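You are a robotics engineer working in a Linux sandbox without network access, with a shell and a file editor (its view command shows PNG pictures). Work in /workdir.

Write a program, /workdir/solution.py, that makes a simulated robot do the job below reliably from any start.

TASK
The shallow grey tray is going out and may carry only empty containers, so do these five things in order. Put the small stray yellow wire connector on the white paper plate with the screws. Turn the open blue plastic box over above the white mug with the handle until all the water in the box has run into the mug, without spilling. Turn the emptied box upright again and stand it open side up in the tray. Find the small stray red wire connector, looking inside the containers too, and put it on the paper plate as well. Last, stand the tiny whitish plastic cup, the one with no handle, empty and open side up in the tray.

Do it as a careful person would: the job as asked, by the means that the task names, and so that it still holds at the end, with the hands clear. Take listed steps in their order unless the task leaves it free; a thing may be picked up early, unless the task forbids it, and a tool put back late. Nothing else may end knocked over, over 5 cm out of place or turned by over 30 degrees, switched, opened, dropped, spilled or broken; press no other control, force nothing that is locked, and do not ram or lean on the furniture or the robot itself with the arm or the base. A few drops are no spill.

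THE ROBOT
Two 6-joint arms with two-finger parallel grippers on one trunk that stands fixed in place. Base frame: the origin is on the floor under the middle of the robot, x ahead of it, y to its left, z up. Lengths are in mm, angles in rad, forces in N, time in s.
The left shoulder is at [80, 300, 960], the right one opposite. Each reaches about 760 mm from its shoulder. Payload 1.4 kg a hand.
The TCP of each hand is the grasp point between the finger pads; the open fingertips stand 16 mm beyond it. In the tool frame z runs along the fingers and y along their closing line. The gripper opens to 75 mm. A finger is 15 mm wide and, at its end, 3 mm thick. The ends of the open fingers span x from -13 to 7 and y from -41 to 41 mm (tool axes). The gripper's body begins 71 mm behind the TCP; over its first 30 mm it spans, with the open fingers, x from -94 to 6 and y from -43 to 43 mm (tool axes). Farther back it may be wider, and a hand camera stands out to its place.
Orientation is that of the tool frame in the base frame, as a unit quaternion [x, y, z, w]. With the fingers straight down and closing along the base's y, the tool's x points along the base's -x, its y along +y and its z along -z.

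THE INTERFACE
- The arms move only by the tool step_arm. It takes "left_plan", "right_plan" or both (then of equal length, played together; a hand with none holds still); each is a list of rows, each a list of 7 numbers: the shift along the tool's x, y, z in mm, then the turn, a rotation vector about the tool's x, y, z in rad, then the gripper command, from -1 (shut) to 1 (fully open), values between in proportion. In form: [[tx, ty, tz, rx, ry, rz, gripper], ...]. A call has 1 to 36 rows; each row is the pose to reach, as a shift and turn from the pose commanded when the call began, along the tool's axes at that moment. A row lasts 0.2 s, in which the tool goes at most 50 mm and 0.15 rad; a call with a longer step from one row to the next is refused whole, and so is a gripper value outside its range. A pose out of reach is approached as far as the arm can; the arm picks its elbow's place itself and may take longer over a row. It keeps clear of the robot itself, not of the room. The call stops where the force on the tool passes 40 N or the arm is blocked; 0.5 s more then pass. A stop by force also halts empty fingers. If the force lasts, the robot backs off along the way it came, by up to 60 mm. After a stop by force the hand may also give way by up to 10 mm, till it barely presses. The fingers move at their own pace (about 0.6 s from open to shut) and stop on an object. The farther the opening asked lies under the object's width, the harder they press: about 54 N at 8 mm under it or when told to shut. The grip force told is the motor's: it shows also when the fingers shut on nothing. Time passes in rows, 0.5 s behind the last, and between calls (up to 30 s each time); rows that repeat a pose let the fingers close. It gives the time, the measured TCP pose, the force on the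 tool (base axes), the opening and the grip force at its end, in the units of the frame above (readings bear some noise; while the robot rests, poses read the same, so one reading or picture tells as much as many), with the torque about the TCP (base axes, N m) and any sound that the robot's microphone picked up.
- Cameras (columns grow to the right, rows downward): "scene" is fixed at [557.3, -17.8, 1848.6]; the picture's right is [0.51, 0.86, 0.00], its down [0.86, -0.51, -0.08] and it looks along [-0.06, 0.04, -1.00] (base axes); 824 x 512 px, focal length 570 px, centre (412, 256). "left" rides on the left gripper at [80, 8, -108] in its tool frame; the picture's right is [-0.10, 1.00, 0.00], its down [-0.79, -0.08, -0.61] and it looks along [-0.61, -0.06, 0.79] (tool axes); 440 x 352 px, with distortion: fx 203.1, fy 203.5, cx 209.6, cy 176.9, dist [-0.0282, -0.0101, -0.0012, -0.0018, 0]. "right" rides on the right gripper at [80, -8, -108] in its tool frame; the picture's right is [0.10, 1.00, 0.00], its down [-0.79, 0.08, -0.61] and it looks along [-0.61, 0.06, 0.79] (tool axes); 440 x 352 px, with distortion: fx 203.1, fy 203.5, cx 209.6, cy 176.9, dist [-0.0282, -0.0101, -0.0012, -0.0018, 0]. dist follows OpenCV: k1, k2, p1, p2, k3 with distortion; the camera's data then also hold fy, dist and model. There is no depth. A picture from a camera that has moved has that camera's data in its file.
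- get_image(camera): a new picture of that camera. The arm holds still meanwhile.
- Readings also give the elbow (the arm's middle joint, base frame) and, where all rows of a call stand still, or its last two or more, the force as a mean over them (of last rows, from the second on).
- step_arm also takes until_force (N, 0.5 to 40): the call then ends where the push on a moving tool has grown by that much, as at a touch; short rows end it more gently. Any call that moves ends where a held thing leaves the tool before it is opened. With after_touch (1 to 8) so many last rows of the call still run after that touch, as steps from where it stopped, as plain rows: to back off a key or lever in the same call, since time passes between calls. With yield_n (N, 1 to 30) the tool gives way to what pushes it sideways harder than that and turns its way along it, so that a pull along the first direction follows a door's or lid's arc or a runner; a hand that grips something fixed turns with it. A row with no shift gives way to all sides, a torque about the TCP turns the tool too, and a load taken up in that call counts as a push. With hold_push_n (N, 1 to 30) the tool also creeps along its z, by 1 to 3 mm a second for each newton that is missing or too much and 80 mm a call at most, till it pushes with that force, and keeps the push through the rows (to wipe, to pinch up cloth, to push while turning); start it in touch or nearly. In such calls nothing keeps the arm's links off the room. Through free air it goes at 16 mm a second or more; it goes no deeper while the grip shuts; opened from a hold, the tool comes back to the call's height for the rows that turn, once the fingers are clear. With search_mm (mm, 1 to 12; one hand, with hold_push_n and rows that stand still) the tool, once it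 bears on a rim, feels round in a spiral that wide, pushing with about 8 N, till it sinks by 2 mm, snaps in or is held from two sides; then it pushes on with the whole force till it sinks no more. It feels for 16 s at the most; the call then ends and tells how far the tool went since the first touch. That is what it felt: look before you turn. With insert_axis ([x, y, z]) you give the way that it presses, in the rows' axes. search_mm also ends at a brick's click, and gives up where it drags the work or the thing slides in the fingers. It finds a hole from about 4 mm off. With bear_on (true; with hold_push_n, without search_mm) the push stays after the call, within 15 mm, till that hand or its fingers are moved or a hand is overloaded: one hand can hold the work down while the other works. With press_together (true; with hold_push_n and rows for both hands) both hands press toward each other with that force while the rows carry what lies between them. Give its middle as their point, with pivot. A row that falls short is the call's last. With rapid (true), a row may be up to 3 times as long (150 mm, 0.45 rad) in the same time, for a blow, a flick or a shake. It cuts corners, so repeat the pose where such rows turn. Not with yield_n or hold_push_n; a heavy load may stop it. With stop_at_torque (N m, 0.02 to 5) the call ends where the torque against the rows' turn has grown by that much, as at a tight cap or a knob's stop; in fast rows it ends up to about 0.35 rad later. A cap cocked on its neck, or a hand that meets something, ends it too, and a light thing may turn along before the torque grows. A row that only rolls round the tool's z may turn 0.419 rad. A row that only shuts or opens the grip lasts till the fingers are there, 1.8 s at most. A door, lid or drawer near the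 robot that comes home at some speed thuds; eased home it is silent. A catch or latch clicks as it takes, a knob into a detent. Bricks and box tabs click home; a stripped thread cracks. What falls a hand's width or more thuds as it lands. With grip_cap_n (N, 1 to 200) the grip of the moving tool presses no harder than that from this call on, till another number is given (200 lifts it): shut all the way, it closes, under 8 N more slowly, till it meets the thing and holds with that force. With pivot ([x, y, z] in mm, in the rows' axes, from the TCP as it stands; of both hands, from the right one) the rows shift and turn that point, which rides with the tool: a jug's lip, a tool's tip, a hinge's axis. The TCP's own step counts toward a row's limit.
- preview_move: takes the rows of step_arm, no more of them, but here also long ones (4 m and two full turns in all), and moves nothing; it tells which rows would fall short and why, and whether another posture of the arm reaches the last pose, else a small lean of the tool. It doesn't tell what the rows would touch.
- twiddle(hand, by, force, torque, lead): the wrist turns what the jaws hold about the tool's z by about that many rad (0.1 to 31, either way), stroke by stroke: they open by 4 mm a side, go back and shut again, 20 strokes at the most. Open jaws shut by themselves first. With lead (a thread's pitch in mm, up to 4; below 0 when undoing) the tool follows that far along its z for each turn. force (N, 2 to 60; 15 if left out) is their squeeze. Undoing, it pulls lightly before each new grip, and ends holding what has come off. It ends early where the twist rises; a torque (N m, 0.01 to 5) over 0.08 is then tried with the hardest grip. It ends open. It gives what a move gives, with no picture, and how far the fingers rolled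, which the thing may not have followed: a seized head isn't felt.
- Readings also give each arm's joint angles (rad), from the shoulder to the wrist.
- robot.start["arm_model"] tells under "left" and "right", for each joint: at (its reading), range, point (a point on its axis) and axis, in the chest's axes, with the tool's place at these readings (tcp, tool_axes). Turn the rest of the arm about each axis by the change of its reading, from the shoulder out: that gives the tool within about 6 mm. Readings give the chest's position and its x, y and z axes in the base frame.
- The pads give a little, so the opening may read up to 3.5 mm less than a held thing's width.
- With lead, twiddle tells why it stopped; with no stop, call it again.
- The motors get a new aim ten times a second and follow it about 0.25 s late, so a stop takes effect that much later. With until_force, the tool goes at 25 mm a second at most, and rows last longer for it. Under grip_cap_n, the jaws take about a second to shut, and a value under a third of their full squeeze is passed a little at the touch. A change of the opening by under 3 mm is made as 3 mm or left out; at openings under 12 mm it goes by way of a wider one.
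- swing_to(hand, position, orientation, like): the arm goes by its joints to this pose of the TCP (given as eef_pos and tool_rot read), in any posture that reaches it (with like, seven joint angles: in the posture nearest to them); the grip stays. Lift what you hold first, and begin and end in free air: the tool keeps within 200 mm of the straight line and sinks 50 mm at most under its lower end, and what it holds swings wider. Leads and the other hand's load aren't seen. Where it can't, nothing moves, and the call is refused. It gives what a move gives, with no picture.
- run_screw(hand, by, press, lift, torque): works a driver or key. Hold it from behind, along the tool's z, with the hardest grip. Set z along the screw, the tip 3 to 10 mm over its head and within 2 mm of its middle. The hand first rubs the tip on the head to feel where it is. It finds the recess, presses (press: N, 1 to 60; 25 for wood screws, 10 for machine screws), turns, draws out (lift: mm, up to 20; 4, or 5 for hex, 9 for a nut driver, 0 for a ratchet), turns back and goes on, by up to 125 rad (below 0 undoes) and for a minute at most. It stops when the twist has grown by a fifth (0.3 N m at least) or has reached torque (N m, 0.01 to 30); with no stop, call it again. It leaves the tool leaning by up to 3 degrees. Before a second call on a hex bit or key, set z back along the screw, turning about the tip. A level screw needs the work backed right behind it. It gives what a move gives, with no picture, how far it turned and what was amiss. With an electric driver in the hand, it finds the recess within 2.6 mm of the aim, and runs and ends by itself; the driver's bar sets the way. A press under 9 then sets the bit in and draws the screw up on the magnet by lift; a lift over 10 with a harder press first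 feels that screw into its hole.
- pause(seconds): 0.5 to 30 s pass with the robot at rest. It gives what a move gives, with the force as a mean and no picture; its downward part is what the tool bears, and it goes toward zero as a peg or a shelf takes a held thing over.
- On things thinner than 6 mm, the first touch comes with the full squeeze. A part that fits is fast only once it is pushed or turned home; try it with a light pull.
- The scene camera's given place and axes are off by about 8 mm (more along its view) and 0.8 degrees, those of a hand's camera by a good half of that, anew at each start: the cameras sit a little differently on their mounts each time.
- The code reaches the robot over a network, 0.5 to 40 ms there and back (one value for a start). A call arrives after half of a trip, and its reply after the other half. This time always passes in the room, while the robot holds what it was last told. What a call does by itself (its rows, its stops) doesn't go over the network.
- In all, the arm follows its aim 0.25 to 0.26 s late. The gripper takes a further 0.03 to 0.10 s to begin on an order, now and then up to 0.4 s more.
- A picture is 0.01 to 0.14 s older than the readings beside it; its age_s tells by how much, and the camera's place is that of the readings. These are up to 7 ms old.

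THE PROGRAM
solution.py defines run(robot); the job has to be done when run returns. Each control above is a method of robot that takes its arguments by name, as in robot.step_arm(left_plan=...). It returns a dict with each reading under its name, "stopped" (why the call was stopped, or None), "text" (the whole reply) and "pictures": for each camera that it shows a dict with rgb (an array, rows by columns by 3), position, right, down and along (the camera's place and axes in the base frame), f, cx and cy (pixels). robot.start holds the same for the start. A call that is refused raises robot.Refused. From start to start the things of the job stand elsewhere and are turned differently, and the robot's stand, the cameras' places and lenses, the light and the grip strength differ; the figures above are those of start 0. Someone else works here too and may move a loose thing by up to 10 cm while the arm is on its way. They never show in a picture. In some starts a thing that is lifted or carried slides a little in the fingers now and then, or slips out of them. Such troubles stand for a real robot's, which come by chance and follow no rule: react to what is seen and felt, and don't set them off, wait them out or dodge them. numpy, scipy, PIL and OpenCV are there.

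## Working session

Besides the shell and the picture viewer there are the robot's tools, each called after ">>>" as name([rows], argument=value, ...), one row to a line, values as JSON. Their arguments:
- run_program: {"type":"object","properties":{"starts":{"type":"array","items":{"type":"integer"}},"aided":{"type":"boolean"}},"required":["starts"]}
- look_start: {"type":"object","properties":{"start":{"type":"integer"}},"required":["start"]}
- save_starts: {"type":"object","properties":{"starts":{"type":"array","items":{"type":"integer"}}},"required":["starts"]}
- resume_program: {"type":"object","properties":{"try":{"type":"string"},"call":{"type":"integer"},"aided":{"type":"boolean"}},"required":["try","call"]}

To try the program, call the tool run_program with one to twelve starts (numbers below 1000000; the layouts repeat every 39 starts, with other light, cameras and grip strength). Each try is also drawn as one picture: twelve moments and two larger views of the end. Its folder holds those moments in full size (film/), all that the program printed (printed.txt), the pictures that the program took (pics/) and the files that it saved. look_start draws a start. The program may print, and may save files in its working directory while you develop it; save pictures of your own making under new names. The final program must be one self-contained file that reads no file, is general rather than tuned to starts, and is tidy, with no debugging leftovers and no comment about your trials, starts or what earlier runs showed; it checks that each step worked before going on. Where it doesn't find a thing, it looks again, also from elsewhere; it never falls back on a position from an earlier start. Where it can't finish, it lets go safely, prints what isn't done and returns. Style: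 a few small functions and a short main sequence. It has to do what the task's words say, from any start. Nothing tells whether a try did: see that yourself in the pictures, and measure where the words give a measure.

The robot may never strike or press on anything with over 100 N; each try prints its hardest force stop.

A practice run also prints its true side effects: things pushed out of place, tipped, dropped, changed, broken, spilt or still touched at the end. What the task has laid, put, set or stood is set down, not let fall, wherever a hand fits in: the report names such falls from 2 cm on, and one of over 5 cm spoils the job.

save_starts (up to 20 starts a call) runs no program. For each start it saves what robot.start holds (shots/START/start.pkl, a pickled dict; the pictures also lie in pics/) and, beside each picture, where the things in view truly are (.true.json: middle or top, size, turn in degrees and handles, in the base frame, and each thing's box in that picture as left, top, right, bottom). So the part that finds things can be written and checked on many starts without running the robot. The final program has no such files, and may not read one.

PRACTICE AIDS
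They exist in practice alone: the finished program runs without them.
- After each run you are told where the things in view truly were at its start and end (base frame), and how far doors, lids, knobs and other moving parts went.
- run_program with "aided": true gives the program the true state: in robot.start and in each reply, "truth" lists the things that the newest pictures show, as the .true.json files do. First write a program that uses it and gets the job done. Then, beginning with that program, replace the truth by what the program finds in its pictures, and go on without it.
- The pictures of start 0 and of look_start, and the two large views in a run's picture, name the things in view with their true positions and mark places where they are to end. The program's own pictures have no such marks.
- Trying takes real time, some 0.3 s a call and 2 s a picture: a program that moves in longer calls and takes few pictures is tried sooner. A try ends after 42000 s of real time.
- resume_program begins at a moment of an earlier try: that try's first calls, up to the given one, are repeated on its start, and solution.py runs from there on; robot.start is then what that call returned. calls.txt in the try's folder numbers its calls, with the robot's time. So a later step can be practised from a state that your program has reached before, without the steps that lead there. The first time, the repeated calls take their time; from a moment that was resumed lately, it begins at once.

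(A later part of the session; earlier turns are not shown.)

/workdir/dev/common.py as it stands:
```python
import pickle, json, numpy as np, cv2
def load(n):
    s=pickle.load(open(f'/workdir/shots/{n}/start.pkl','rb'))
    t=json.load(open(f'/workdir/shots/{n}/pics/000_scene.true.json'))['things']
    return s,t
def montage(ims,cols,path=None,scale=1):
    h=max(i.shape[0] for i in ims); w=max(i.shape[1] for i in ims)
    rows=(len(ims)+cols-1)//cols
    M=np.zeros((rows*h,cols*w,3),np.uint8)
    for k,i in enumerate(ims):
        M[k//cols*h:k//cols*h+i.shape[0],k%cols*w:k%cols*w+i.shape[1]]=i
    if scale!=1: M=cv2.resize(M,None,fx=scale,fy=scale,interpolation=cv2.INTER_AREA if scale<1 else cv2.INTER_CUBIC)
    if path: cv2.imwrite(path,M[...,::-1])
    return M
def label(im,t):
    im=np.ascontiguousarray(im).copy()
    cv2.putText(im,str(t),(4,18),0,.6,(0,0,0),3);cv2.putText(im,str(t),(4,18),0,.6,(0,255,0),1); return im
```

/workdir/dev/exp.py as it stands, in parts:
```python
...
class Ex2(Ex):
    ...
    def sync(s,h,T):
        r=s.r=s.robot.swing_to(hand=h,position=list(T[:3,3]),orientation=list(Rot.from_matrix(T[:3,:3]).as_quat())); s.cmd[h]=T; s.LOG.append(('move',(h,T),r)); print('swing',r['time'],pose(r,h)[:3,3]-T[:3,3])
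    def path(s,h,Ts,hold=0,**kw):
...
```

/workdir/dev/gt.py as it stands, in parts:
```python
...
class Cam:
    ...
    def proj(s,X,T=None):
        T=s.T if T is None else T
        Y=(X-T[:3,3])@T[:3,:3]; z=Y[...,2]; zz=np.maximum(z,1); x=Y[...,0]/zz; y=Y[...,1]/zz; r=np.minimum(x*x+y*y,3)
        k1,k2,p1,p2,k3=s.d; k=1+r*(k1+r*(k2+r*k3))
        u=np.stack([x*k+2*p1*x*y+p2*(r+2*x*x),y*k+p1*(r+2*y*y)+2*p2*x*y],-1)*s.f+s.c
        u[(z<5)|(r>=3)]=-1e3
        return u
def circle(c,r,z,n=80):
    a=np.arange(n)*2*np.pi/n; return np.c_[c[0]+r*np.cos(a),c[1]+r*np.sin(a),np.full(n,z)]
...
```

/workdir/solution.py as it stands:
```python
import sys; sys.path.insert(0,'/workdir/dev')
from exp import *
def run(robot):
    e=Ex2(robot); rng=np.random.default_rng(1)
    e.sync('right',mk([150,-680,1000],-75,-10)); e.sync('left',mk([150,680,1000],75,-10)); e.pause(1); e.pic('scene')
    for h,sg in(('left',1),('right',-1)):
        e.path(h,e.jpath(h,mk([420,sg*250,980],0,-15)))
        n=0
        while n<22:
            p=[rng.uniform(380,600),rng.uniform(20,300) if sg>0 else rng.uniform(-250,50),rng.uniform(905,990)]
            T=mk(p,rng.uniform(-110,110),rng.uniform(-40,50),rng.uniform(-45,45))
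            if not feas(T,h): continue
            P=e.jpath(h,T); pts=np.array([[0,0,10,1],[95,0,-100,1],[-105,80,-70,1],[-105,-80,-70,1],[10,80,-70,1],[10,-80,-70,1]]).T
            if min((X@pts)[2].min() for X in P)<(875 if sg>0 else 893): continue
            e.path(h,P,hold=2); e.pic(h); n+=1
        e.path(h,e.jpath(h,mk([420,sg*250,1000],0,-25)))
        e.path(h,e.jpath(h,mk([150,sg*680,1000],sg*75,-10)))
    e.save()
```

View /workdir/out/a.png

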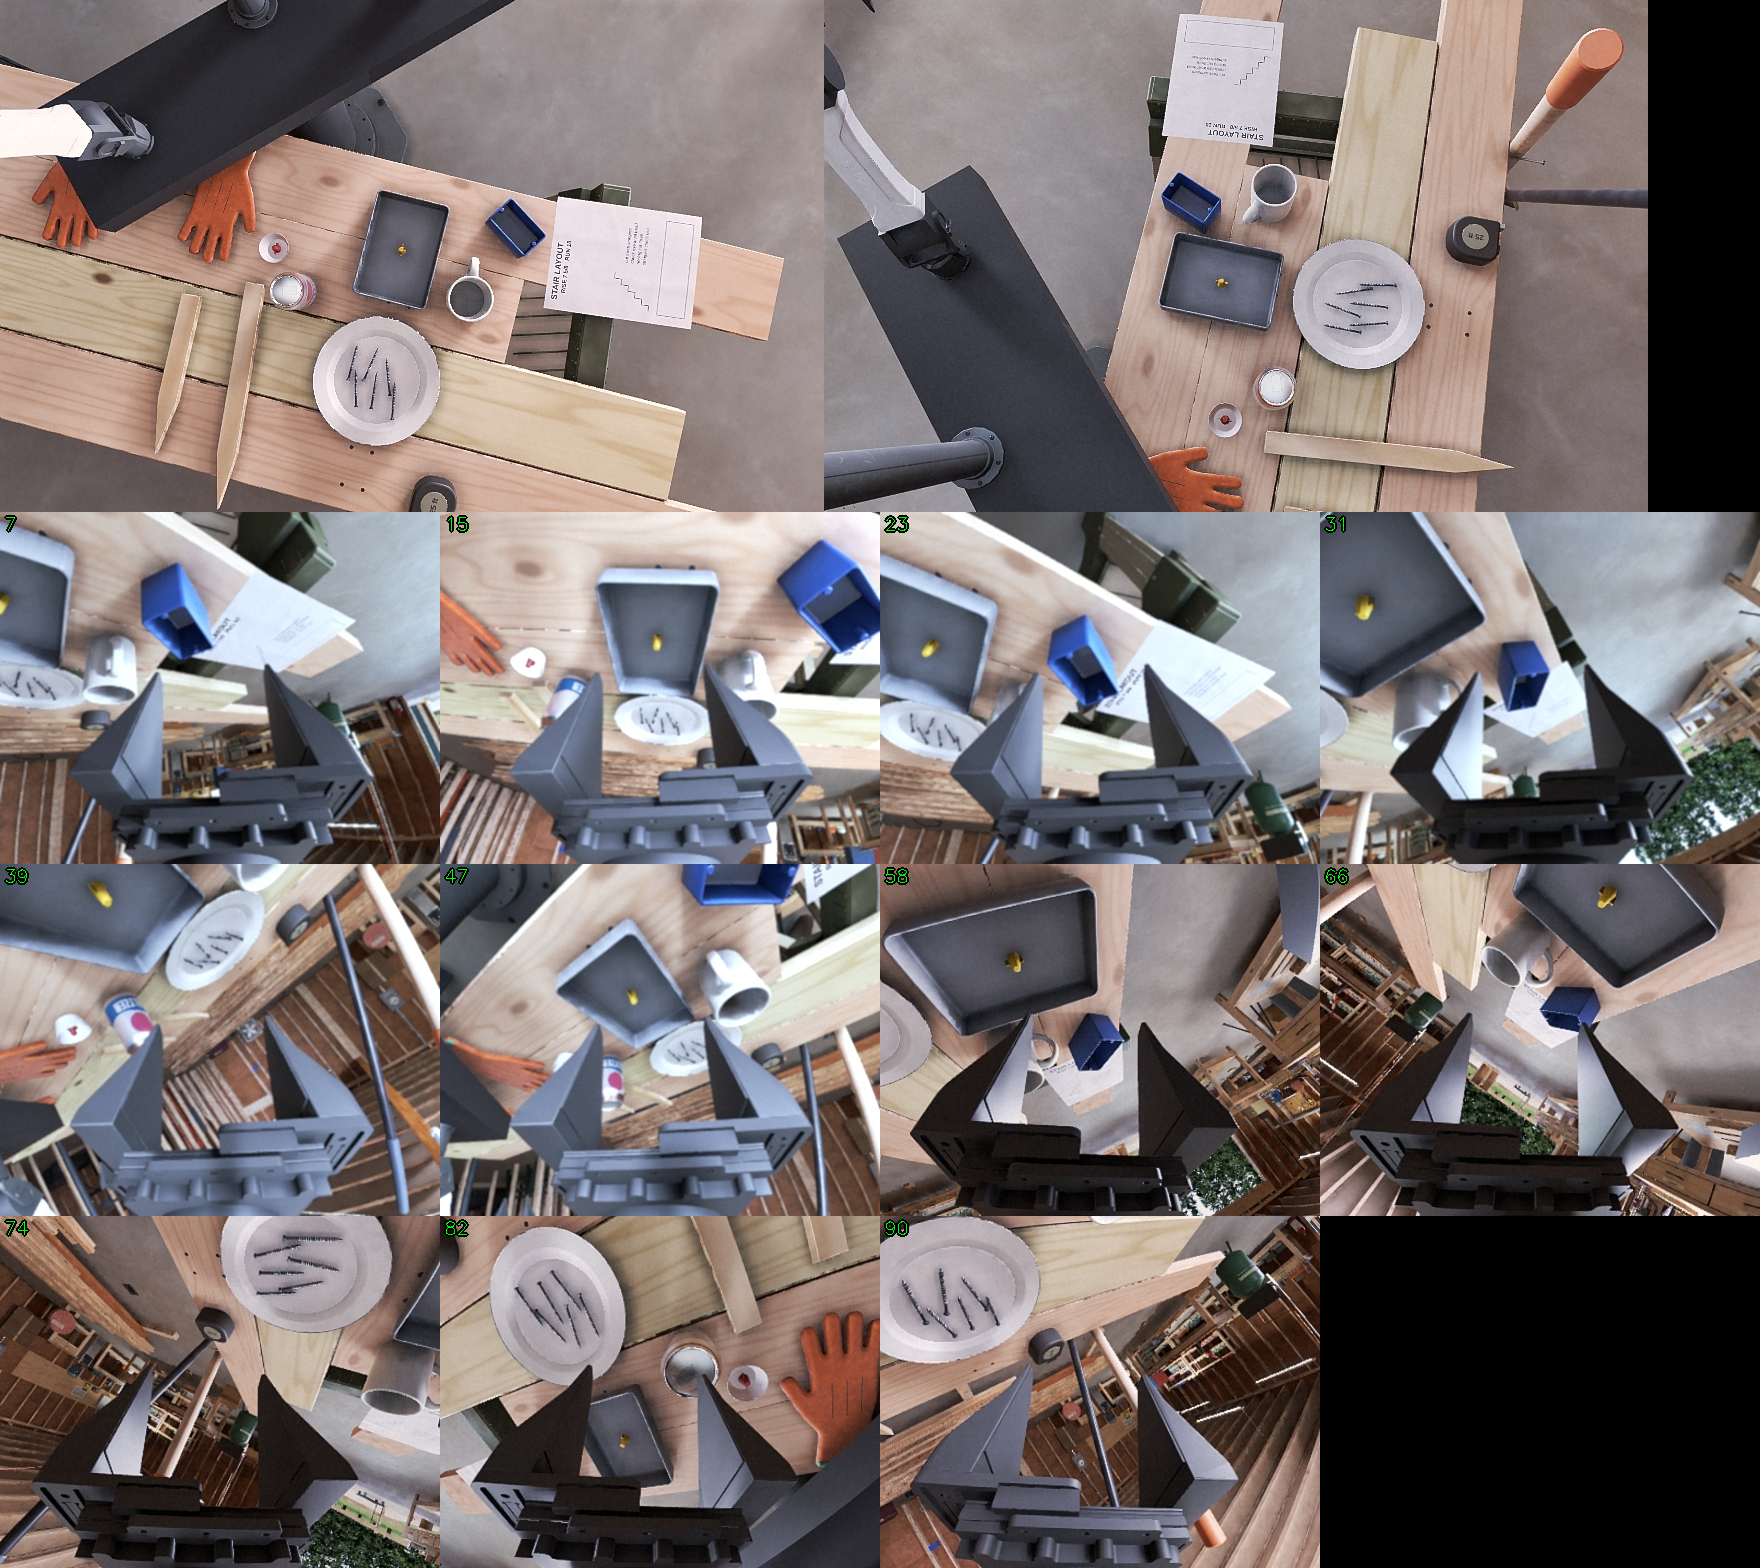

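```bash
cd /workdir/dev; python3 -c "
from common import *; from gt import *; from kin import *
cands={}
for run,n in(('003_start0',0),('007_start0',0),('007_start3',3)):
    L=pickle.load(open(f'../runs/{run}/log.pkl','rb')); t=load(n)[1]
    for i,(k,a,r) in enumerate(L):
        if k=='pic' and a!='scene' and not(n==0 and a=='left'):
            cam=Cam(r['pictures'][a])
            for x in t:
                if x['name'] in('single outlet box','mug','small cup','drink can','wire connector'):
                    c=np.array(x['centre']); u=cam.proj(c[None])[0]; d=np.linalg.norm(c-cam.T[:3,3])
                    if 60<u[0]<380 and 50<u[1]<140: cands.setdefault(x['name']+(str(c[1]>-100) if 'wire' in x['name'] else ''),[]).append((d,u,cam.rgb))
ims=[]
for k,v in cands.items():
    if k=='wire connectorFalse': continue
    for d,u,rgb in sorted(v,key=lambda x:x[0])[:4]:
        h=int((75 if 'wire' not in k and 'cup' not in k else 45)*203/d); P=cv2.copyMakeBorder(rgb,200,200,200,200,0); x,y=int(u[0])+200,int(u[1])+192
        ims.append(cv2.resize(P[y-h:y+h,x-h:x+h],(300,300),interpolation=cv2.INTER_CUBIC))
montage(ims,6,'../out/a.png')
"
```

```text
(no output)
```

View /workdir/out/a.png

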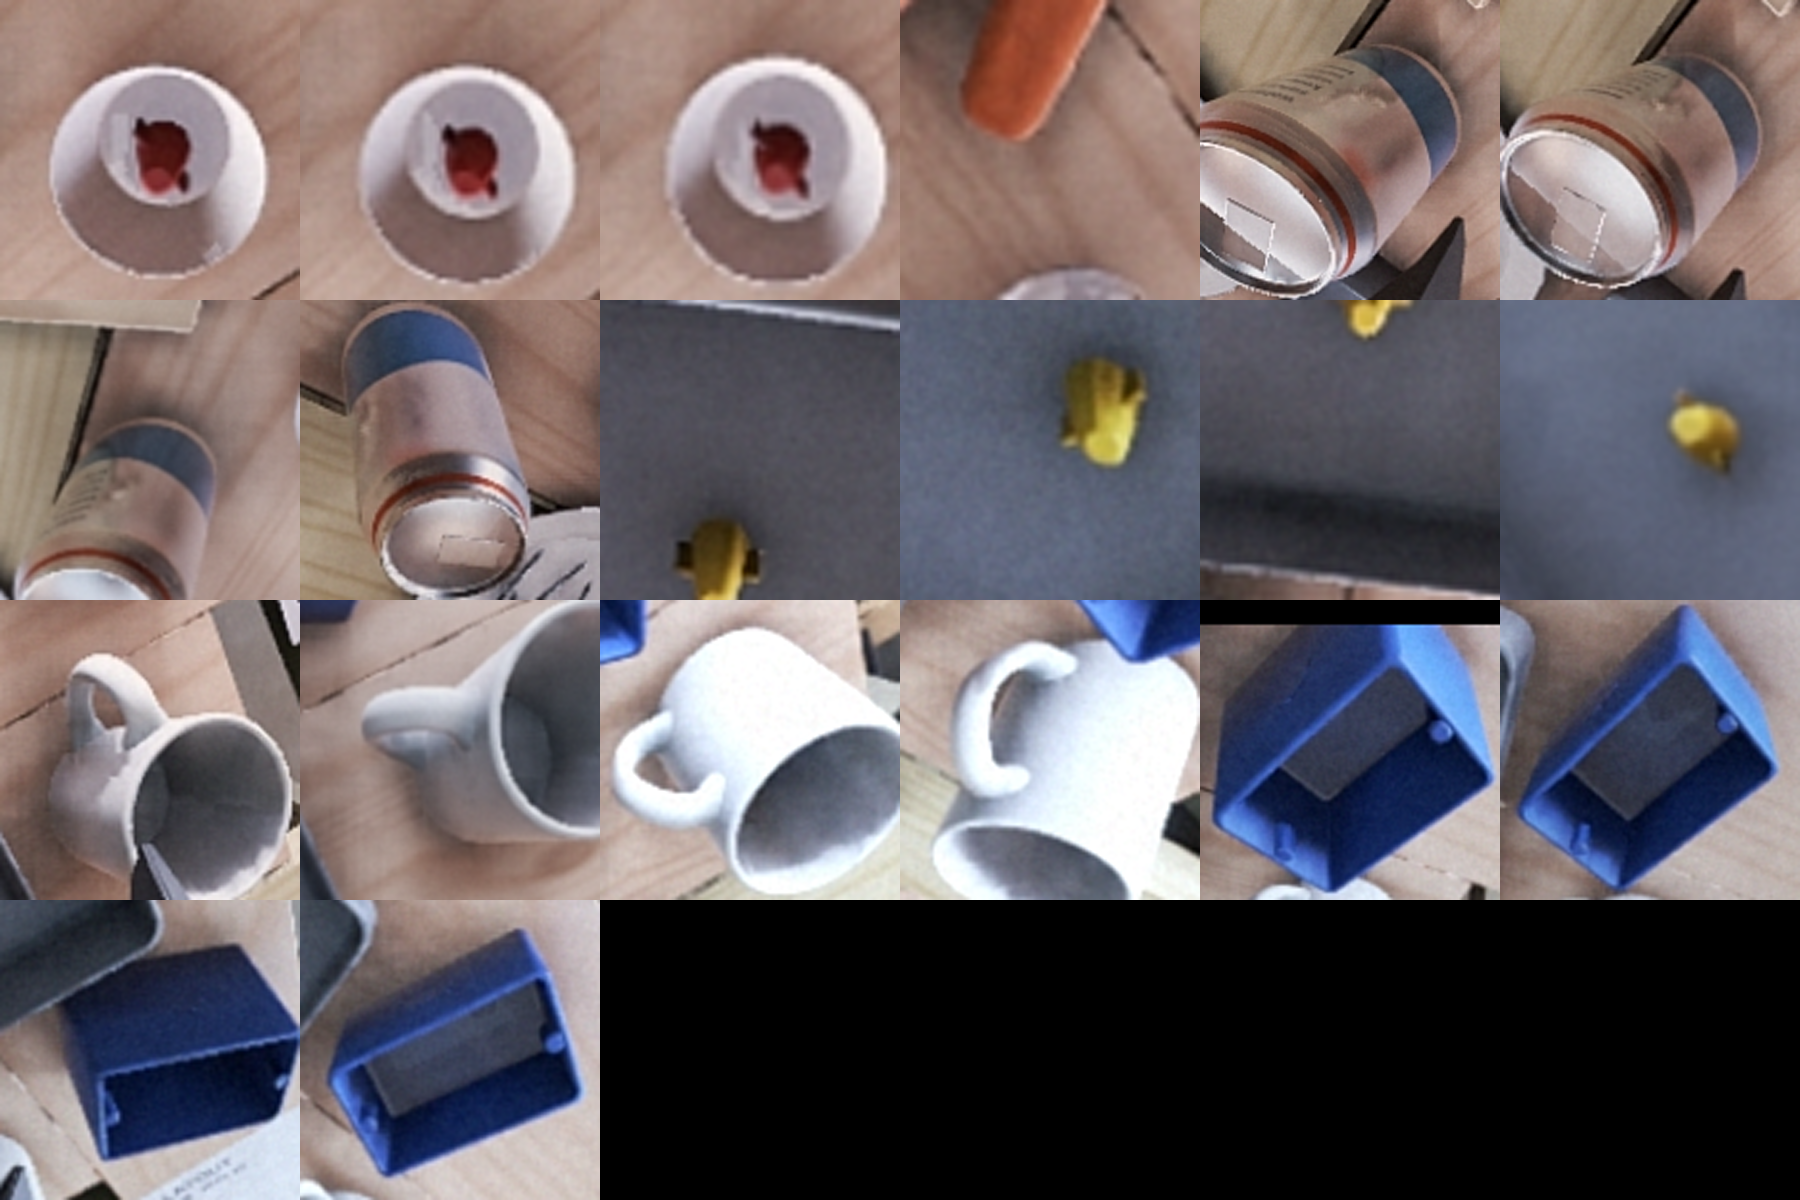

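```bash
mkdir -p /workdir/src; cd /workdir/src; cat > 10_base.py <<'E'
import numpy as np
import cv2
from scipy.spatial.transform import Rotation

BENCH = 747.0                       # height of the bench top
UP = np.array([0.0, 0.0, 1.0])
RNG = np.random.default_rng(0)


class Failed(Exception):
    """A step did not work."""


# ---------------------------------------------------------------- geometry

def frame(place=(0, 0, 0), turn=None):
    """4x4 poses from places and rotation matrices; either may be a stack."""
    place, turn = np.asarray(place, float), np.eye(3) if turn is None else turn
    pose = np.zeros(np.broadcast_shapes(place.shape[:-1], turn.shape[:-2]) + (4, 4))
    pose[..., :3, :3], pose[..., :3, 3], pose[..., 3, 3] = turn, place, 1
    return pose


def spin(vector):
    """Rotation matrices from rotation vectors."""
    vector = np.asarray(vector, float)
    return Rotation.from_rotvec(vector.reshape(-1, 3)).as_matrix().reshape(vector.shape + (3,))


def about(axis, angle):
    return spin(np.multiply.outer(angle, np.eye(3)['xyz'.index(axis)]))


def rotvec(matrix):
    return Rotation.from_matrix(matrix.reshape(-1, 3, 3)).as_rotvec().reshape(matrix.shape[:-1])


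def inv(pose):
    return np.linalg.inv(pose)


def norm(vector):
    return np.linalg.norm(vector, axis=-1)


def unit(vector):
    return vector / (norm(vector)[..., None] + 1e-9)


def apply(pose, points):
    """Points (n, 3) carried by one pose or by a stack of poses."""
    return points @ np.swapaxes(pose[..., :3, :3], -1, -2) + pose[..., None, :3, 3]


def nudged(pose, change):
    """The pose shifted by change[:3] and turned about its own origin by change[3:], in base axes."""
    change = np.asarray(change, float)
    return frame(pose[..., :3, 3] + change[..., :3], spin(change[..., 3:]) @ pose[..., :3, :3])


def gap(pose, goal):
    """The change that nudges pose onto goal."""
    turn = rotvec(goal[..., :3, :3] @ np.swapaxes(pose[..., :3, :3], -1, -2))
    return np.concatenate([goal[..., :3, 3] - pose[..., :3, 3], turn], -1)


def shifted(pose, shift):
    return frame(pose[..., :3, 3] + shift, pose[..., :3, :3])


def heading(pose):
    return np.arctan2(pose[..., 1, 0], pose[..., 0, 0])


class Shape:
    """An upright solid: a rectangle (half sides a, b) rounded by a radius that goes from foot to top."""

    def __init__(self, a, b, foot, top, height, wall=0.0, floor=None):
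        self.a, self.b, self.foot, self.top, self.height = a, b, foot, top, height
        self.wall, self.floor = wall, floor
        self.reach = np.hypot(a, b) + max(foot, top)

    def ring(self, z, inset=0.0, count=64):
        """Evenly spaced points of the outline at height z, and their outward normals."""
        angle = np.linspace(0, 2 * np.pi, 81) + 0.01
        normal = np.c_[np.cos(angle), np.sin(angle)]
        core = np.sign(normal) * [self.a, self.b]
        run = np.r_[0, np.cumsum(norm(np.diff(core + self.top * normal, axis=0)))]
        at = np.linspace(0, run[-1], count, endpoint=False)
        core, normal = (np.c_[np.interp(at, run, v[:, 0]), np.interp(at, run, v[:, 1])] for v in (core, normal))
        normal = unit(normal)
        return np.c_[core + (self.radius(z) - inset) * normal, np.full(count, z)], np.c_[normal, np.zeros(count)]

    def radius(self, z):
        return self.foot + (self.top - self.foot) * np.clip(z / self.height, 0, 1)

    def beside(self, p):
        """Level distance of points from the outer wall, negative inside."""
        x, y = np.abs(p[..., 0]) - self.a, np.abs(p[..., 1]) - self.b
        core = np.hypot(np.maximum(x, 0), np.maximum(y, 0)) + np.minimum(np.maximum(x, y), 0)
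        return core - self.radius(p[..., 2])

    def distance(self, p, hollow=True):
        """Distance of points from the solid, or from its wall and floor if it is a container."""
        side, over = self.beside(p), p[..., 2] - self.height
        if hollow and self.floor is not None:
            floor = np.maximum(side, p[..., 2] - self.floor)
            side = np.maximum(side, -side - self.wall)
            return np.minimum(floor, np.hypot(np.maximum(side, 0), np.maximum(over, 0)))
        return np.hypot(np.maximum(side, 0), np.maximum(over, 0)) + np.minimum(np.maximum(side, over), 0)

    def skin(self, count=24, levels=4):
        return np.concatenate([self.ring(z, count=count)[0] for z in np.linspace(0, self.height, levels)])

    def edges(self, eye):
        """Points and tangents of the edges that show from eye (all in the shape's own frame)."""
        count = int(np.clip(1.5 * self.reach, 40, 140))
        (top, normal), foot = self.ring(self.height, count=count), self.ring(0, count=count)[0]
        tangent, rise = np.cross(UP, normal), top - foot
        front = np.sum(np.cross(tangent, rise) * (eye - foot), 1) > 0
        rim = np.ones(count, bool) if eye[2] > self.height else front
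        parts = [(top[rim], tangent[rim]), (foot[front][::2], tangent[front][::2])]
        if self.wall and eye[2] > self.height:
            parts.append((self.ring(self.height, self.wall, count)[0], tangent))
        along = np.linspace(0.1, 0.9, int(self.height / 5))[:, None]
        for i in np.flatnonzero(front != np.roll(front, 1)):
            i = i if front[i] else i - 1
            parts.append((foot[i] + along * rise[i], np.tile(unit(rise[i]), (len(along), 1))))
        return [np.concatenate(part) for part in zip(*parts)]


CONNECTOR = Shape(0, 0, 8, 5, 26)
SHAPES = {
    'tray': Shape(88, 58, 12, 12, 40, wall=2, floor=4),
    'plate': Shape(0, 0, 85, 118, 19, floor=4),
    'box': Shape(43.5, 24.5, 4, 4, 70, wall=2.5, floor=3),
    'mug': Shape(0, 0, 39, 39, 95, wall=4, floor=6),
    'handle': Shape(14, 0, 7, 7, 82),
    'cup': Shape(0, 0, 19, 28, 31, wall=0.8, floor=4),
    'can': Shape(0, 0, 33, 33, 122),
    'yellow': CONNECTOR,
    'red': CONNECTOR,
}
E
cat > 20_vision.py <<'E'


# ---------------------------------------------------------------- pictures

def sample(image, uv):
    """Interpolated values of an image at any array of pixel places; zero outside."""
    flat = uv.reshape(-1, 2).astype(np.float32)
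    grid = np.concatenate([flat, np.zeros((-len(flat) % 512, 2), np.float32)]).reshape(-1, 512, 2)
    values = cv2.remap(image, grid, None, cv2.INTER_LINEAR) if len(flat) else image[:0]
    return values.reshape((-1,) + image.shape[2:])[:len(flat)].reshape(uv.shape[:-1] + image.shape[2:])


def blur(image, sigma):
    return cv2.GaussianBlur(image.astype(np.float32), (0, 0), sigma)


def edge_field(rgb, sigma):
    """Edge strength (0 to 1) times the cosine and sine of twice the edge's normal direction."""
    image = blur(np.sqrt(rgb.astype(np.float32) + 4), sigma)
    gx, gy = (cv2.Sobel(image, -1, *order) * (0.5 + sigma) / 8 for order in ((1, 0), (0, 1)))
    field = np.dstack([(gx * gx - gy * gy).sum(2), 2 * (gx * gy).sum(2)])
    strength = np.sqrt(norm(field))[..., None] + 1e-6
    return (field / strength / (strength + 1.2)).astype(np.float32)


def doubled(tangent):
    """The direction of a tangent in the picture, in the terms of edge_field."""
    x, y = unit(tangent).T
    return np.c_[y * y - x * x, -2 * x * y].astype(np.float32)


class View:
    """A picture with its camera. `free` marks the pixels that the robot's own hand does not cover."""

    def __init__(self, picture):
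        axes = np.array([picture['right'], picture['down'], picture['along']]).T
        self.pose = frame(picture['position'], spin(rotvec(axes)))
        self.rgb = np.asarray(picture['rgb'])
        self.focal = np.array([picture['f'], picture.get('fy', picture['f'])])
        self.centre = np.array([picture['cx'], picture['cy']]) - 0.5
        self.dist = np.asarray(picture.get('dist', np.zeros(5)), float)
        self.free = np.ones(self.rgb.shape[:2], np.float32)
        self.fields = {}

    @property
    def eye(self):
        return self.pose[:3, 3]

    def project(self, points):
        local = (points - self.eye) @ self.pose[:3, :3]
        x, y = (local[..., i] / np.maximum(local[..., 2], 1) for i in (0, 1))
        k1, k2, p1, p2, k3 = self.dist
        r = np.minimum(x * x + y * y, 3)
        k = 1 + r * (k1 + r * (k2 + r * k3))
        uv = np.stack([x * k + 2 * p1 * x * y + p2 * (r + 2 * x * x), y * k + p1 * (r + 2 * y * y) + 2 * p2 * x * y], -1)
        return np.clip(uv * self.focal + self.centre, -2000, 2000)

    def rays(self, uv):
        flat = ((uv - self.centre) / self.focal).reshape(-1, 1, 2)
        flat = cv2.undistortPoints(flat, np.eye(3), self.dist).reshape(uv.shape)
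        return np.concatenate([flat, np.ones(uv.shape[:-1] + (1,))], -1) @ self.pose[:3, :3].T

    def at_height(self, uv, z):
        rays = self.rays(np.asarray(uv, float))
        return self.eye + rays * ((z - self.eye[2]) / np.minimum(rays[..., 2:], -0.02))

    def shows(self, points):
        return sample(self.free, self.project(points)) > 0.99

    def edges(self, sigma):
        if sigma not in self.fields:
            self.fields[sigma] = edge_field(self.rgb, sigma)
        return self.fields[sigma]

    def cover(self, points, margin=4):
        """Takes the picture of a convex body out of the free pixels."""
        hull = cv2.convexHull(np.round(self.project(points)).astype(np.int32))
        cv2.fillConvexPoly(self.free, hull, 0)
        cv2.polylines(self.free, [hull], True, 0, 2 * margin + 1)


def hidden(points, eye, things):
    """Which points lie behind one of the things, seen from eye."""
    result = np.zeros(len(points), bool)
    for name, pose in things.items():
        shape = SHAPES[name]
        local, target = apply(inv(pose), points), apply(inv(pose), eye[None])[0]
        way = unit(target - local)
        nearest = np.sum(([0, 0, shape.height / 2] - local) * way, 1)
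        steps = np.maximum(nearest[:, None] + np.linspace(-1, 1, 15) * np.hypot(shape.reach, shape.height / 2), 0)
        inside = shape.distance(local[:, None] + steps[..., None] * way[:, None], hollow=False).min(1) < 0
        result |= inside & (shape.distance(local, hollow=False) > 1.5)
    return result


def outline(view, name, pose, others):
    """Points and tangents of the edges of a thing that this view should show."""
    points, tangents = SHAPES[name].edges(apply(inv(pose), view.eye[None])[0])
    points, tangents = apply(pose, points), tangents @ pose[:3, :3].T
    keep = view.shows(points) & ~hidden(points, view.eye, {n: p for n, p in others.items() if n != name})
    return points[keep], tangents[keep]


def flow(view, points, pivot):
    """Pixel motion of points (n, 2, 6) for a shift and a turn about pivot."""
    moves = [np.broadcast_to(e, points.shape) for e in np.eye(3)] + [np.cross(e, points - pivot) for e in np.eye(3)]
    here = view.project(points)
    return np.stack([(view.project(points + 1e-3 * move) - here) * 1e3 for move in moves], -1)


class EdgeCue:
    """Scores small rigid motions of model edges by how well they then lie on the picture's edges."""

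    def __init__(self, view, points, tangents, pivot):
        self.view, self.uv, self.flow = view, view.project(points), flow(view, points, pivot)
        step = view.project(points + tangents) - self.uv
        self.direction, self.weight = doubled(step), np.clip(norm(step), 0.15, 1).astype(np.float32)

    def matches(self, changes, scale):
        uv = self.uv + (changes @ self.flow.reshape(-1, 6).T).reshape(len(changes), -1, 2)
        field = sample(self.view.edges(max(scale, 0.8)), uv)
        return np.maximum(field[..., 0] * self.direction[:, 0] + field[..., 1] * self.direction[:, 1], 0)

    def score(self, changes, scale):
        return self.matches(changes, scale) @ self.weight


def align(cues, spread, scales):
    """The rigid motion (shift, turn) that suits the cues best, by annealing from coarse to fine pixel scales.

    spread is the standard deviation that each of the six parts is expected to have.
    """
    spread = np.asarray(spread, float)
    motion = np.concatenate([cue.flow for cue in cues]).reshape(-1, 6) * spread
    stiffness = motion.T @ motion / max(len(motion), 1)
    best = np.zeros((1, 6))
    trials = RNG.normal(size=(int(150 * scales[0] ** 2), 6))
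    for scale in np.repeat(scales, 3):
        trials = np.concatenate([best, trials])
        scores = sum(cue.score(trials * spread, scale) for cue in cues) - 0.25 * np.sum(trials ** 2, 1)
        best = trials[np.argsort(-scores)[:int(4 + 10 * scale)]]
        steps = np.linalg.cholesky(np.linalg.inv(4 * np.eye(6) + 9 * stiffness / scale ** 2))
        trials = best[RNG.integers(len(best), size=200)] + RNG.normal(size=(200, 6)) @ steps.T
    return best[:3].mean(0) * spread


def refine(view, name, pose, others, spread, scales=(2.5, 1.5, 0.8, 0.4)):
    """Moves a thing onto its edges in the picture. Gives the new pose and the match, from 0 to 1."""
    match = 0.0
    for part in (scales[:-1], scales[-2:]):
        points, tangents = outline(view, name, pose, others)
        if len(points) < 15:
            return pose, 0.0
        cue = EdgeCue(view, points, tangents, pose[:3, 3])
        change = align([cue], spread, part)
        pose, match = nudged(pose, change), cue.score(change[None], 1.0)[0] / cue.weight.sum()
    return pose, match
E
cat > ../dev/build.py <<'E'
import glob,sys
def source(upto='99'):
    return ''.join(open(f).read() for f in sorted(glob.glob('/workdir/src/[0-9]*.py')) if f.split('/')[-1][:2]<=upto)
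if __name__=='__main__':
    open('/workdir/dev/sol.py','w').write(source())
    if len(sys.argv)>1: open('/workdir/solution.py','w').write(source())
E
cd ../dev; python3 build.py; cat > truth.py <<'E'
from sol import *
def true_things(t):
    out={}
    for x in t:
        n=x['name']
        if 'foot_top_z' not in x: continue
        p=frame([*x['centre'][:2],x['foot_top_z'][0]],about('z',np.radians(x.get('yaw',0))))
        if n=='fixings tray': out['tray']=p
        if n=='paper plate': out['plate']=p
        if n=='single outlet box': out['box']=p@frame(turn=about('z',np.pi/2))
        if n=='mug': out['mug']=p@frame([-19,0,0]); out['handle']=p@frame([37,0,0])
        if n=='small cup': out['cup']=p
        if n=='drink can': out['can']=p
    cons=[x for x in t if x['name']=='wire connector']
    for x in cons:
        p=frame([*x['centre'][:2],x['foot_top_z'][0]],about('z',np.radians(x.get('yaw',0))))
        out['red' if 'cup' in out and norm(p[:2,3]-out['cup'][:2,3])<30 else 'yellow']=p
    return out
def draw(view,things,sc=2,names=None,im=None,col=(0,255,0)):
    if im is None: im=cv2.resize(view.rgb,None,fx=sc,fy=sc,interpolation=cv2.INTER_CUBIC)
    for n,p in things.items():
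        if names and n not in names: continue
        for u in (view.project(outline(view,n,p,things)[0])+.5)*sc-.5: cv2.circle(im,(int(round(u[0])),int(round(u[1]))),0,col,-1)
    return im
def true_scene(view,things):
    for sc in((5,3,2,1.2),(1.5,.8,.4),(.8,.4,.2)):
        P=[outline(view,n,things[n],things) for n in('tray','plate','box','mug','cup') if n in things]
        piv=np.array([500,0,760.]); cue=EdgeCue(view,*[np.concatenate(p) for p in zip(*P)],piv)
        ch=align([cue],[20,20,20,.02,.02,.02],sc); D=nudged(frame(piv),ch)@frame(-piv); view.pose=inv(D)@view.pose
    return view
E
python3 -c "
from truth import *; from common import *
import time; np.set_printoptions(precision=1,suppress=True,linewidth=200)
E=[];ims=[]
for n in range(39):
    s,t=load(n); th=true_things(t); v=View(s['pictures']['scene']); p0=v.pose.copy(); t0=time.time()
    c=v.project(np.array([[500,0,747.]])); true_scene(v,th); g=gap(p0,v.pose); d=v.at_height(c,747)[0]-[500,0,747]
    E.append(np.r_[g[:3],np.degrees(g[3:]),d[:2]])
    if n in(4,18,22,33):
        im=draw(v,th,3); u=v.project(np.array([[480,0,770.]]))[0]*3; ims.append(cv2.getRectSubPix(im,(880,880),tuple(u)))
E=np.array(E); print(E.std(0),abs(E).max(0),time.time()-t0); montage(ims[:2],2,'../out/a.png')
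"
```

```text
[10.   7.6 10.3  0.6  0.5  0.5  8.6  7.3] [36.3 22.5 24.6  1.3  1.2  1.1 16.2 20.1] 0.4245305061340332
```

View /workdir/out/a.png

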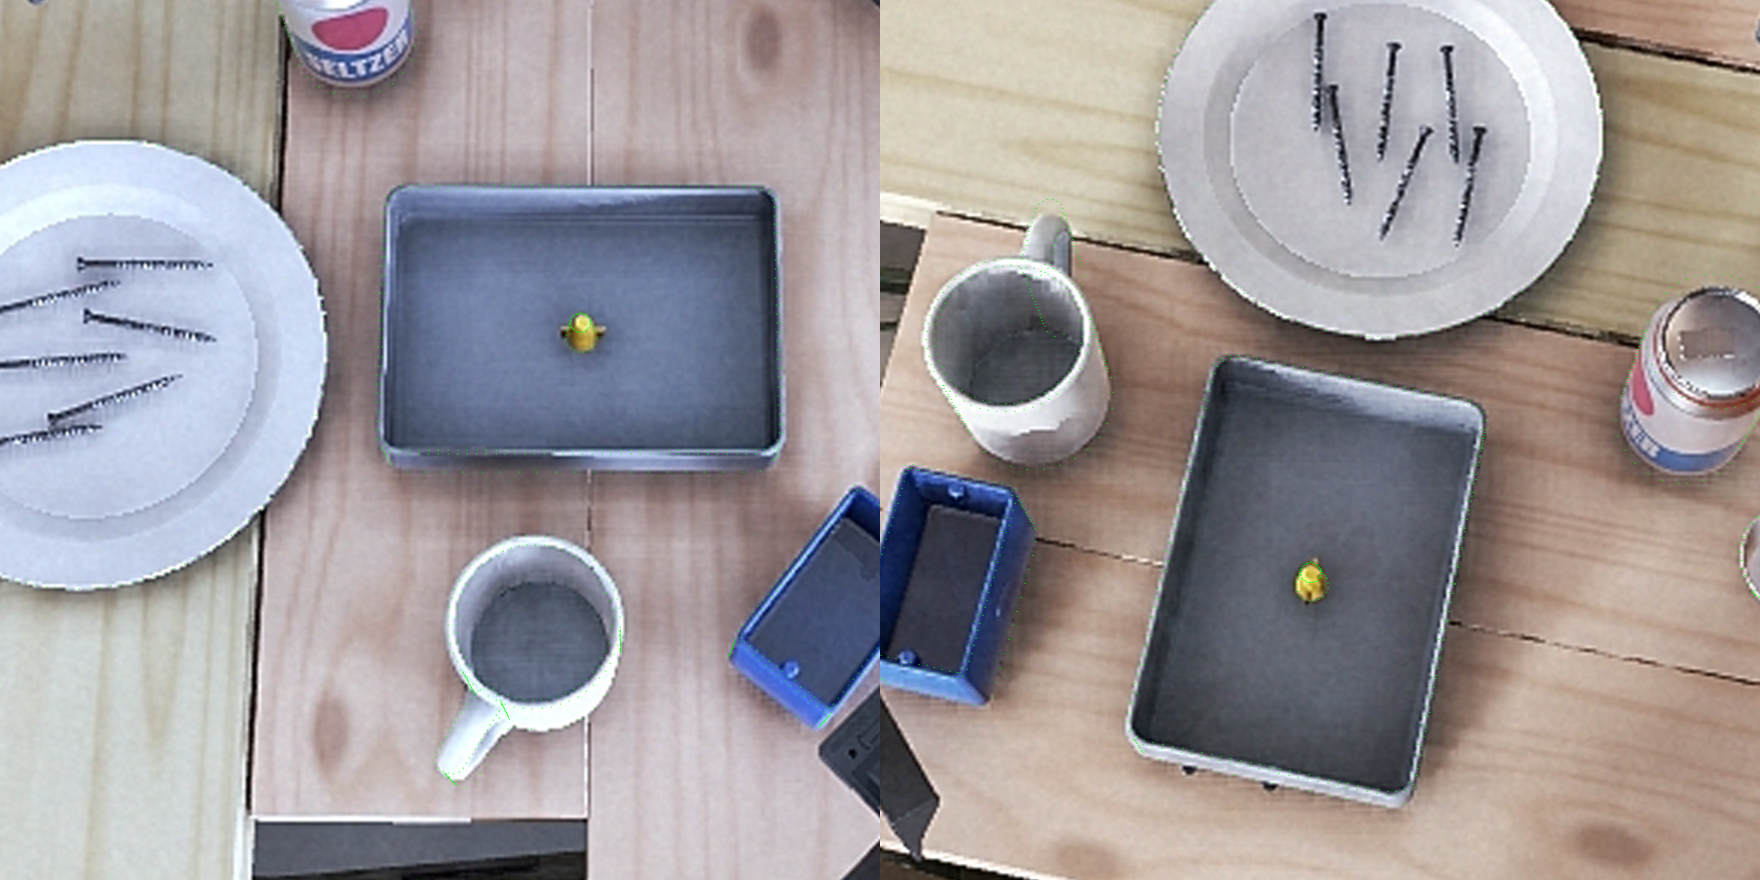

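```bash
cd /workdir/src; cat > 25_track.py <<'E'


def grain(rgb):
    """The fine pattern of a picture, free of its brightness and colour cast."""
    image = np.log(rgb.astype(np.float32) + 20)
    return blur(image, 1.2) - blur(image, 4)


class GroundCue:
    """Scores small rigid motions of the bench by how well its pattern, known from above, lies in a hand picture."""
    HALF = 8

    def __init__(self, view, ground, things, pivot, reach):
        half, self.reach = self.HALF, reach
        height, width = view.free.shape
        points = view.at_height(np.dstack(np.meshgrid(np.arange(0, width, 4), np.arange(0, height, 4))) + 1.5, BENCH)
        points = cv2.resize(points, (width, height))
        uv = ground.project(points).astype(np.float32)
        usable = view.free * cv2.remap(ground.free, uv, None, cv2.INTER_NEAREST)
        usable *= norm(points - view.eye) < min(3.2 * (view.eye[2] - BENCH), 650)
        for name, pose in things.items():
            corners = apply(pose, SHAPES[name].skin(levels=2))
            corners = corners[(corners - view.eye) @ view.pose[:3, 2] > 20]
            if len(corners):
                cv2.fillConvexPoly(usable, cv2.convexHull(view.project(corners).astype(np.int32)), 0)
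        usable = cv2.erode(usable, np.ones((2 * half + 3,) * 2), borderValue=0)
        expected, seen = grain(cv2.remap(ground.rgb, uv, None, cv2.INTER_LINEAR)), grain(view.rgb)
        texture = np.sqrt(cv2.blur((expected ** 2).mean(2), (2 * half + 1,) * 2)) * usable
        cells = [(v, u) for v in range(0, height, 11) for u in range(0, width, 11) if texture[v, u] > 0.004]
        cells = np.array(cells, int).reshape(-1, 2)[RNG.permutation(len(cells))[:140]]
        seen = cv2.copyMakeBorder(seen, *[half + reach] * 4, cv2.BORDER_CONSTANT)
        size = 2 * (half + reach) + 1
        self.maps = np.zeros((max(len(cells), 1), 2 * reach + 1, 2 * reach + 1), np.float32)
        for i, (v, u) in enumerate(cells):
            patch = expected[v - half:v + half + 1, u - half:u + half + 1]
            self.maps[i] = cv2.matchTemplate(seen[v:v + size, u:u + size], patch, cv2.TM_CCOEFF_NORMED)
        self.maps = np.maximum(self.maps.reshape(-1, 2 * reach + 1), 0) ** 3
        self.flow = flow(view, points[cells[:, 0], cells[:, 1]], pivot)
        self.origin = np.c_[np.zeros(len(cells)), np.arange(len(cells)) * (2 * reach + 1)] + reach
        self.blurred = {}

    def score(self, changes, scale):
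        if scale not in self.blurred:
            self.blurred[scale] = blur(self.maps, 0.7 * scale) * max(scale, 1) ** 0.5 if scale > 1 else self.maps
        moves = (changes @ self.flow.reshape(-1, 6).T).reshape(len(changes), -1, 2)
        return 2.5 * sample(self.blurred[scale], self.origin + np.clip(moves, -self.reach, self.reach)).sum(1)


def track(view, ground, things, pivot, spread):
    """Corrects the pose of a hand picture's camera from the bench and the things on it. Gives the evidence."""
    wide = max(spread[:3]) > 8 or max(spread[3:]) > 0.03
    for reach, scales in ((36, (5, 3, 2, 1.2)) if wide else (16, (3, 2, 1.2)), (6, (1.2, 0.6, 0.3))):
        edges = [outline(view, name, pose, things) for name, pose in things.items() if SHAPES[name].floor]
        cues = [EdgeCue(view, *[np.concatenate(part) for part in zip(*edges)], pivot),
                GroundCue(view, ground, things, pivot, reach)]
        change = align(cues, spread, scales)
        view.pose = inv(nudged(frame(pivot), change) @ frame(-pivot)) @ view.pose
    peak = sum(cue.score(change[None], 0.8)[0] for cue in cues)
    around = change + RNG.normal(size=(60, 6)) * [4, 4, 4, 0.02, 0.02, 0.02]
    return peak - np.median(sum(cue.score(around, 0.8) for cue in cues))
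E
cat > 30_hand.py <<'E'


# ---------------------------------------------------------------- the hand's shape (tool frame)

FINGER = np.array([                 # z, x from, x to, thickness
    [9, -4, 5, 3], [0, -11, 6, 4.5], [-20, -29, 6, 9], [-40, -48, 6, 16], [-60, -68, 6, 25], [-72, -100, 6, 28],
    [-92, -100, 6, 28]])


def block(low, high):
    return np.array([[x, y, z] for x in (low[0], high[0]) for y in (low[1], high[1]) for z in (low[2], high[2])], float)


def cover_hand(view, tool, width):
    """Marks the pixels of a hand picture that show the hand itself."""
    for side in (-1, 1):
        corners = [[x, side * (width / 2 + t), z] for z, *xs, thick in FINGER for x in xs for t in (0, thick)]
        view.cover(apply(tool, np.array(corners)), margin=5)
    view.cover(apply(tool, block((-100, -width / 2 - 28, -92), (6, width / 2 + 28, -69))), margin=5)
    view.cover(apply(tool, block((-100, -52, -150), (6, 52, -90))), margin=5)
E
cd ../dev; python3 build.py; cat > trk.py <<'E'
import sys,time
from truth import *; from common import *; import kin
np.set_printoptions(precision=1,suppress=True,linewidth=200)
def make_ground(v,th):
    lg=np.log(blur(v.rgb,1.5)+10); white=np.median(sample(lg,v.project(apply(th['plate'],SHAPES['plate'].ring(19,10)[0]))),0); c=lg-white
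    wood=(c[...,0]-c[...,2]>.13)&(c[...,0]>-.35)&(c[...,0]-c[...,1]<.45); paper=c.min(2)>-.2
    m=cv2.dilate(cv2.morphologyEx((wood|paper).astype(np.uint8),cv2.MORPH_OPEN,np.ones((7,7))),np.ones((15,15)))
    m[cv2.dilate(cv2.morphologyEx((c[...,0]-c[...,1]>.5).astype(np.uint8),cv2.MORPH_OPEN,np.ones((3,3))),np.ones((5,5)))>0]=0
    v.free=m.astype(np.float32)
    for n,p in th.items(): v.cover(apply(p,SHAPES[n].skin()),2)
    return v
if __name__=='__main__':
  run=sys.argv[1]; n=int(sys.argv[2]); L=pickle.load(open(f'../runs/{run}/log.pkl','rb')); th=true_things(load(n)[1])
  sc=[r for k,a,r in L if k=='pic' and a=='scene'][0]; g=make_ground(true_scene(View(sc['pictures']['scene']),th),th)
  cv2.imwrite('../out/g.png',(g.rgb*(.4+.6*g.free[...,None])).astype(np.uint8)[...,::-1])
  out=[];ims=[]
  for i,(k,a,r) in enumerate(L):
    if k!='pic': last=r
    elif a!='scene':
        M=kin.pose(last,a); q=np.array(last[a+'_joint angles'])[kin.USED]; res=[]; t0=time.time()
        for rep in range(2):
            v=View(r['pictures'][a]); mount=inv(M)@v.pose; cover_hand(v,M,75)
            ev=track(v,g,th,M[:3,3],[8,8,8,.06,.06,.06]); res.append((ev,gap(M,v.pose@inv(mount)),v))
        ev,e,v=max(res,key=lambda x:x[0]); d=res[0][1]-res[1][1]
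        out.append((i,a,q,M,e,ev,v.pose)); print(i,a[0],np.degrees(q).round(),e[:3],np.degrees(e[3:]),round(ev),'rep',round(norm(d[:3]),1),round(np.degrees(norm(d[3:])),1))
        ims.append(label((draw(v,th,1)*(.6+.4*v.free[...,None])).astype(np.uint8),i))
  print((time.time()-t0)/2)
  pickle.dump(out,open(f'../runs/{run}/trk.pkl','wb')); montage(ims[::4][:12],4,'../out/a.png')
E
python3 trk.py 007_start0 0
```

```text
7 l [ 12.  13. 103.  36.  99.   2.] [-3.3 -1.1  0.3] [-1.2 -1.8  0.8] 195 rep 0.8 0.2
9 l [19. 21. 99. 23. 72. 91.] [-2.2  0.3  6.1] [-1.  -0.9  1. ] 174 rep 0.9 0.2
11 l [  6.  -6. 120.  32.  99.  61.] [-3.5 -3.3  4.5] [-0.9 -1.8  0.3] 71 rep 1.3 0.3
13 l [17. 32. 79. 67. 52. 96.] [ 0.3 -0.9  3. ] [ 0.1 -1.   0.9] 272 rep 2.0 0.3
15 l [ 30.  32.  76.  63.  81. -10.] [-3.8 -0.2  0. ] [-1.  -1.2  1.2] 271 rep 0.4 0.2
17 l [-6. 45. 55. 55. 58. 62.] [-2.7 -2.6  2.9] [-0.  -1.2  0.7] 214 rep 0.6 0.2
19 l [ 22.  51.  45.  64. 119.  88.] [-1.1 -6.1  2.2] [-0.7 -1.6  0.7] 210 rep 0.3 0.1
21 l [ 22.  -1. 133.   6.  99.  92.] [-1.7 -2.1  6.3] [-1.3 -1.1  0.9] 201 rep 0.9 0.2
23 l [11. 34. 75. 64. 92. -1.] [-2.8 -1.7  1. ] [-0.8 -1.7  0.7] 189 rep 1.8 0.3
25 l [-10.  17.  94.  66.  78.  51.] [-1.3 -1.6 -0.5] [ 0.3 -1.9  0.9] 118 rep 1.6 0.3
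27 l [ 24.   0. 121.  15.  73.  37.] [-4.3 -0.1  3.1] [-1.3 -1.   0.8] 172 rep 1.1 0.2
29 l [ 18.  21. 104.  34.  54.  33.] [-5.1 -1.3  2.1] [-0.6 -1.2  0.8] 189 rep 0.8 0.2
31 l [ 33.  41.  65.  83. 115.  59.] [-1.  -3.7 -1.8] [-1.9 -1.9  1. ] 164 rep 0.3 0.1
33 l [ 26.  17. 112.  14. 128.   1.] [-4.2 -3.4 -0.6] [-1.6 -1.7  0.2] 179 rep 0.4 0.1
35 l [ 21.  35.  84.  27. 107. -70.] [-4.4 -1.   2.1] [-1.2 -1.3  0.2] 229 rep 0.4 0.2
37 l [14. 36. 63. 78. 84. 14.] [-3.6 -3.7 -0.5] [-0.3 -1.9  0.9] 210 rep 1.3 0.2
39 l [ 34.  13. 109.  10.  82. -49.] [-4.4  2.   2.9] [-1.2 -0.8  0.6] 105 rep 0.4 0.1
41 l [16. 18. 94. 53. 83. 45.] [-3.6 -4.2  0.7] [-0.6 -2.   0.8] 143 rep 1.5 0.3
43 l [11. 18. 99. 38. 46. -6.] [-5.4 -0.6  1. ] [-0.6 -1.   0.6] 144 rep 0.5 0.0
45 l [ 41.  33.  74.  59. 131. -42.] [-6.2  1.4 -0.9] [-2.  -1.6  0.6] 237 rep 1.5 0.4
47 l [ 27.  25.  81.  59.  84. -47.] [-4.  -0.4  0.2] [-1.1 -1.2  0.8] 241 rep 1.4 0.3
49 l [  6.  29.  81.  75. 106.  64.] [ 2.  -5.7 -5.1] [ 0.  -2.9  1.1] 129 rep 1.1 0.3
54 r [ 26.  50.  58.  57.  68. 105.] [-1.1  3.8 -0.3] [ 0.3 -3.6 -0.8] 277 rep 0.5 0.0
56 r [ 38.  23.  86.  30.  72. -53.] [-6.1  7.3  7.7] [ 0.6 -2.4 -0.6] 134 rep 0.8 0.2
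58 r [31. 49. 48. 74. 65.  1.] [-7.1 10.3 -3.5] [ 0.1 -3.3 -0.2] 173 rep 0.5 0.2
60 r [ 30.  -3. 118.  19.  96.  33.] [-3.3  6.3  6.3] [ 1.4 -3.8  0. ] 125 rep 1.1 0.3
62 r [ 23.  28.  75.  58. 114.  47.] [1.8 6.7 2.1] [ 1.1 -3.6 -0.3] 235 rep 0.8 0.3
64 r [27. 47. 45. 50. 84. 53.] [-1.6  4.6  5.9] [ 0.9 -3.2 -0.5] 141 rep 1.0 0.2
66 r [ 44.  17.  98.  26. 102. -32.] [-6.4  9.2  6. ] [ 1.3 -2.3 -0.5] 171 rep 1.6 0.3
68 r [ 27.  -1. 114.  36. 111. -18.] [-3.3  8.9  5.3] [ 1.2 -3.2 -0.6] 266 rep 0.7 0.1
70 r [14. 24. 95. 26. 96. 97.] [-1.6  0.1 10.9] [ 0.9 -3.7 -0.1] 146 rep 0.2 0.2
72 r [ 40.   9. 100.  52. 117. -27.] [-5.1 10.5 -0.1] [ 1.5 -3.2 -0.8] 264 rep 0.2 0.1
74 r [ 17.  21.  87.  30. 107. -19.] [-5.   2.9  4.8] [ 1.  -3.8 -0.2] 131 rep 0.7 0.0
76 r [ 33.   6. 125.   7. 102.  93.] [-2.7  3.1 10.4] [ 1.3 -3.5 -0.6] 156 rep 1.0 0.4
78 r [  1.  10. 115.  20.  83.  62.] [-0.5 -1.2  7.8] [-0.  -3.9 -0.3] 194 rep 0.3 0.1
80 r [ 29.  23.  81.  53.  94. -10.] [-1.7  8.9  1.7] [ 0.9 -3.1 -0.8] 214 rep 1.3 0.3
82 r [ 24.  25.  84.  64. 103. -84.] [-5.8  6.1  2. ] [ 0.5 -3.6 -0.4] 257 rep 1.5 0.2
84 r [27. 26. 82. 50. 79. 12.] [-3.1  7.5  1.6] [ 0.6 -3.6 -0.6] 177 rep 0.9 0.2
86 r [ 13.  23.  94.  21.  97. -94.] [-5.9  3.8  8. ] [ 0.3 -3.1 -0.8] 254 rep 0.8 0.2
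88 r [ 14.  27.  83.  47.  84. -29.] [-0.6  5.2  3. ] [-0.  -3.3 -0.7] 263 rep 0.9 0.1
90 r [ 26.  27.  90.  15. 104.  62.] [-3.   2.1 10.3] [ 1.2 -3.5 -0.3] 136 rep 1.7 0.2
92 r [ 14.   2. 112.  39.  85.  29.] [-1.3  3.7  7.3] [ 0.4 -3.3 -0.6] 290 rep 0.8 0.1
94 r [ 16.  21.  81.  69.  72. -83.] [-3.4  6.6  1.6] [-0.9 -3.5 -0.5] 247 rep 1.5 0.3
96 r [17. 41. 50. 83. 97. 97.] [0.5 1.3 1.4] [ 0.6 -4.  -0.3] 238 rep 0.7 0.1
0.5862516164779663
```

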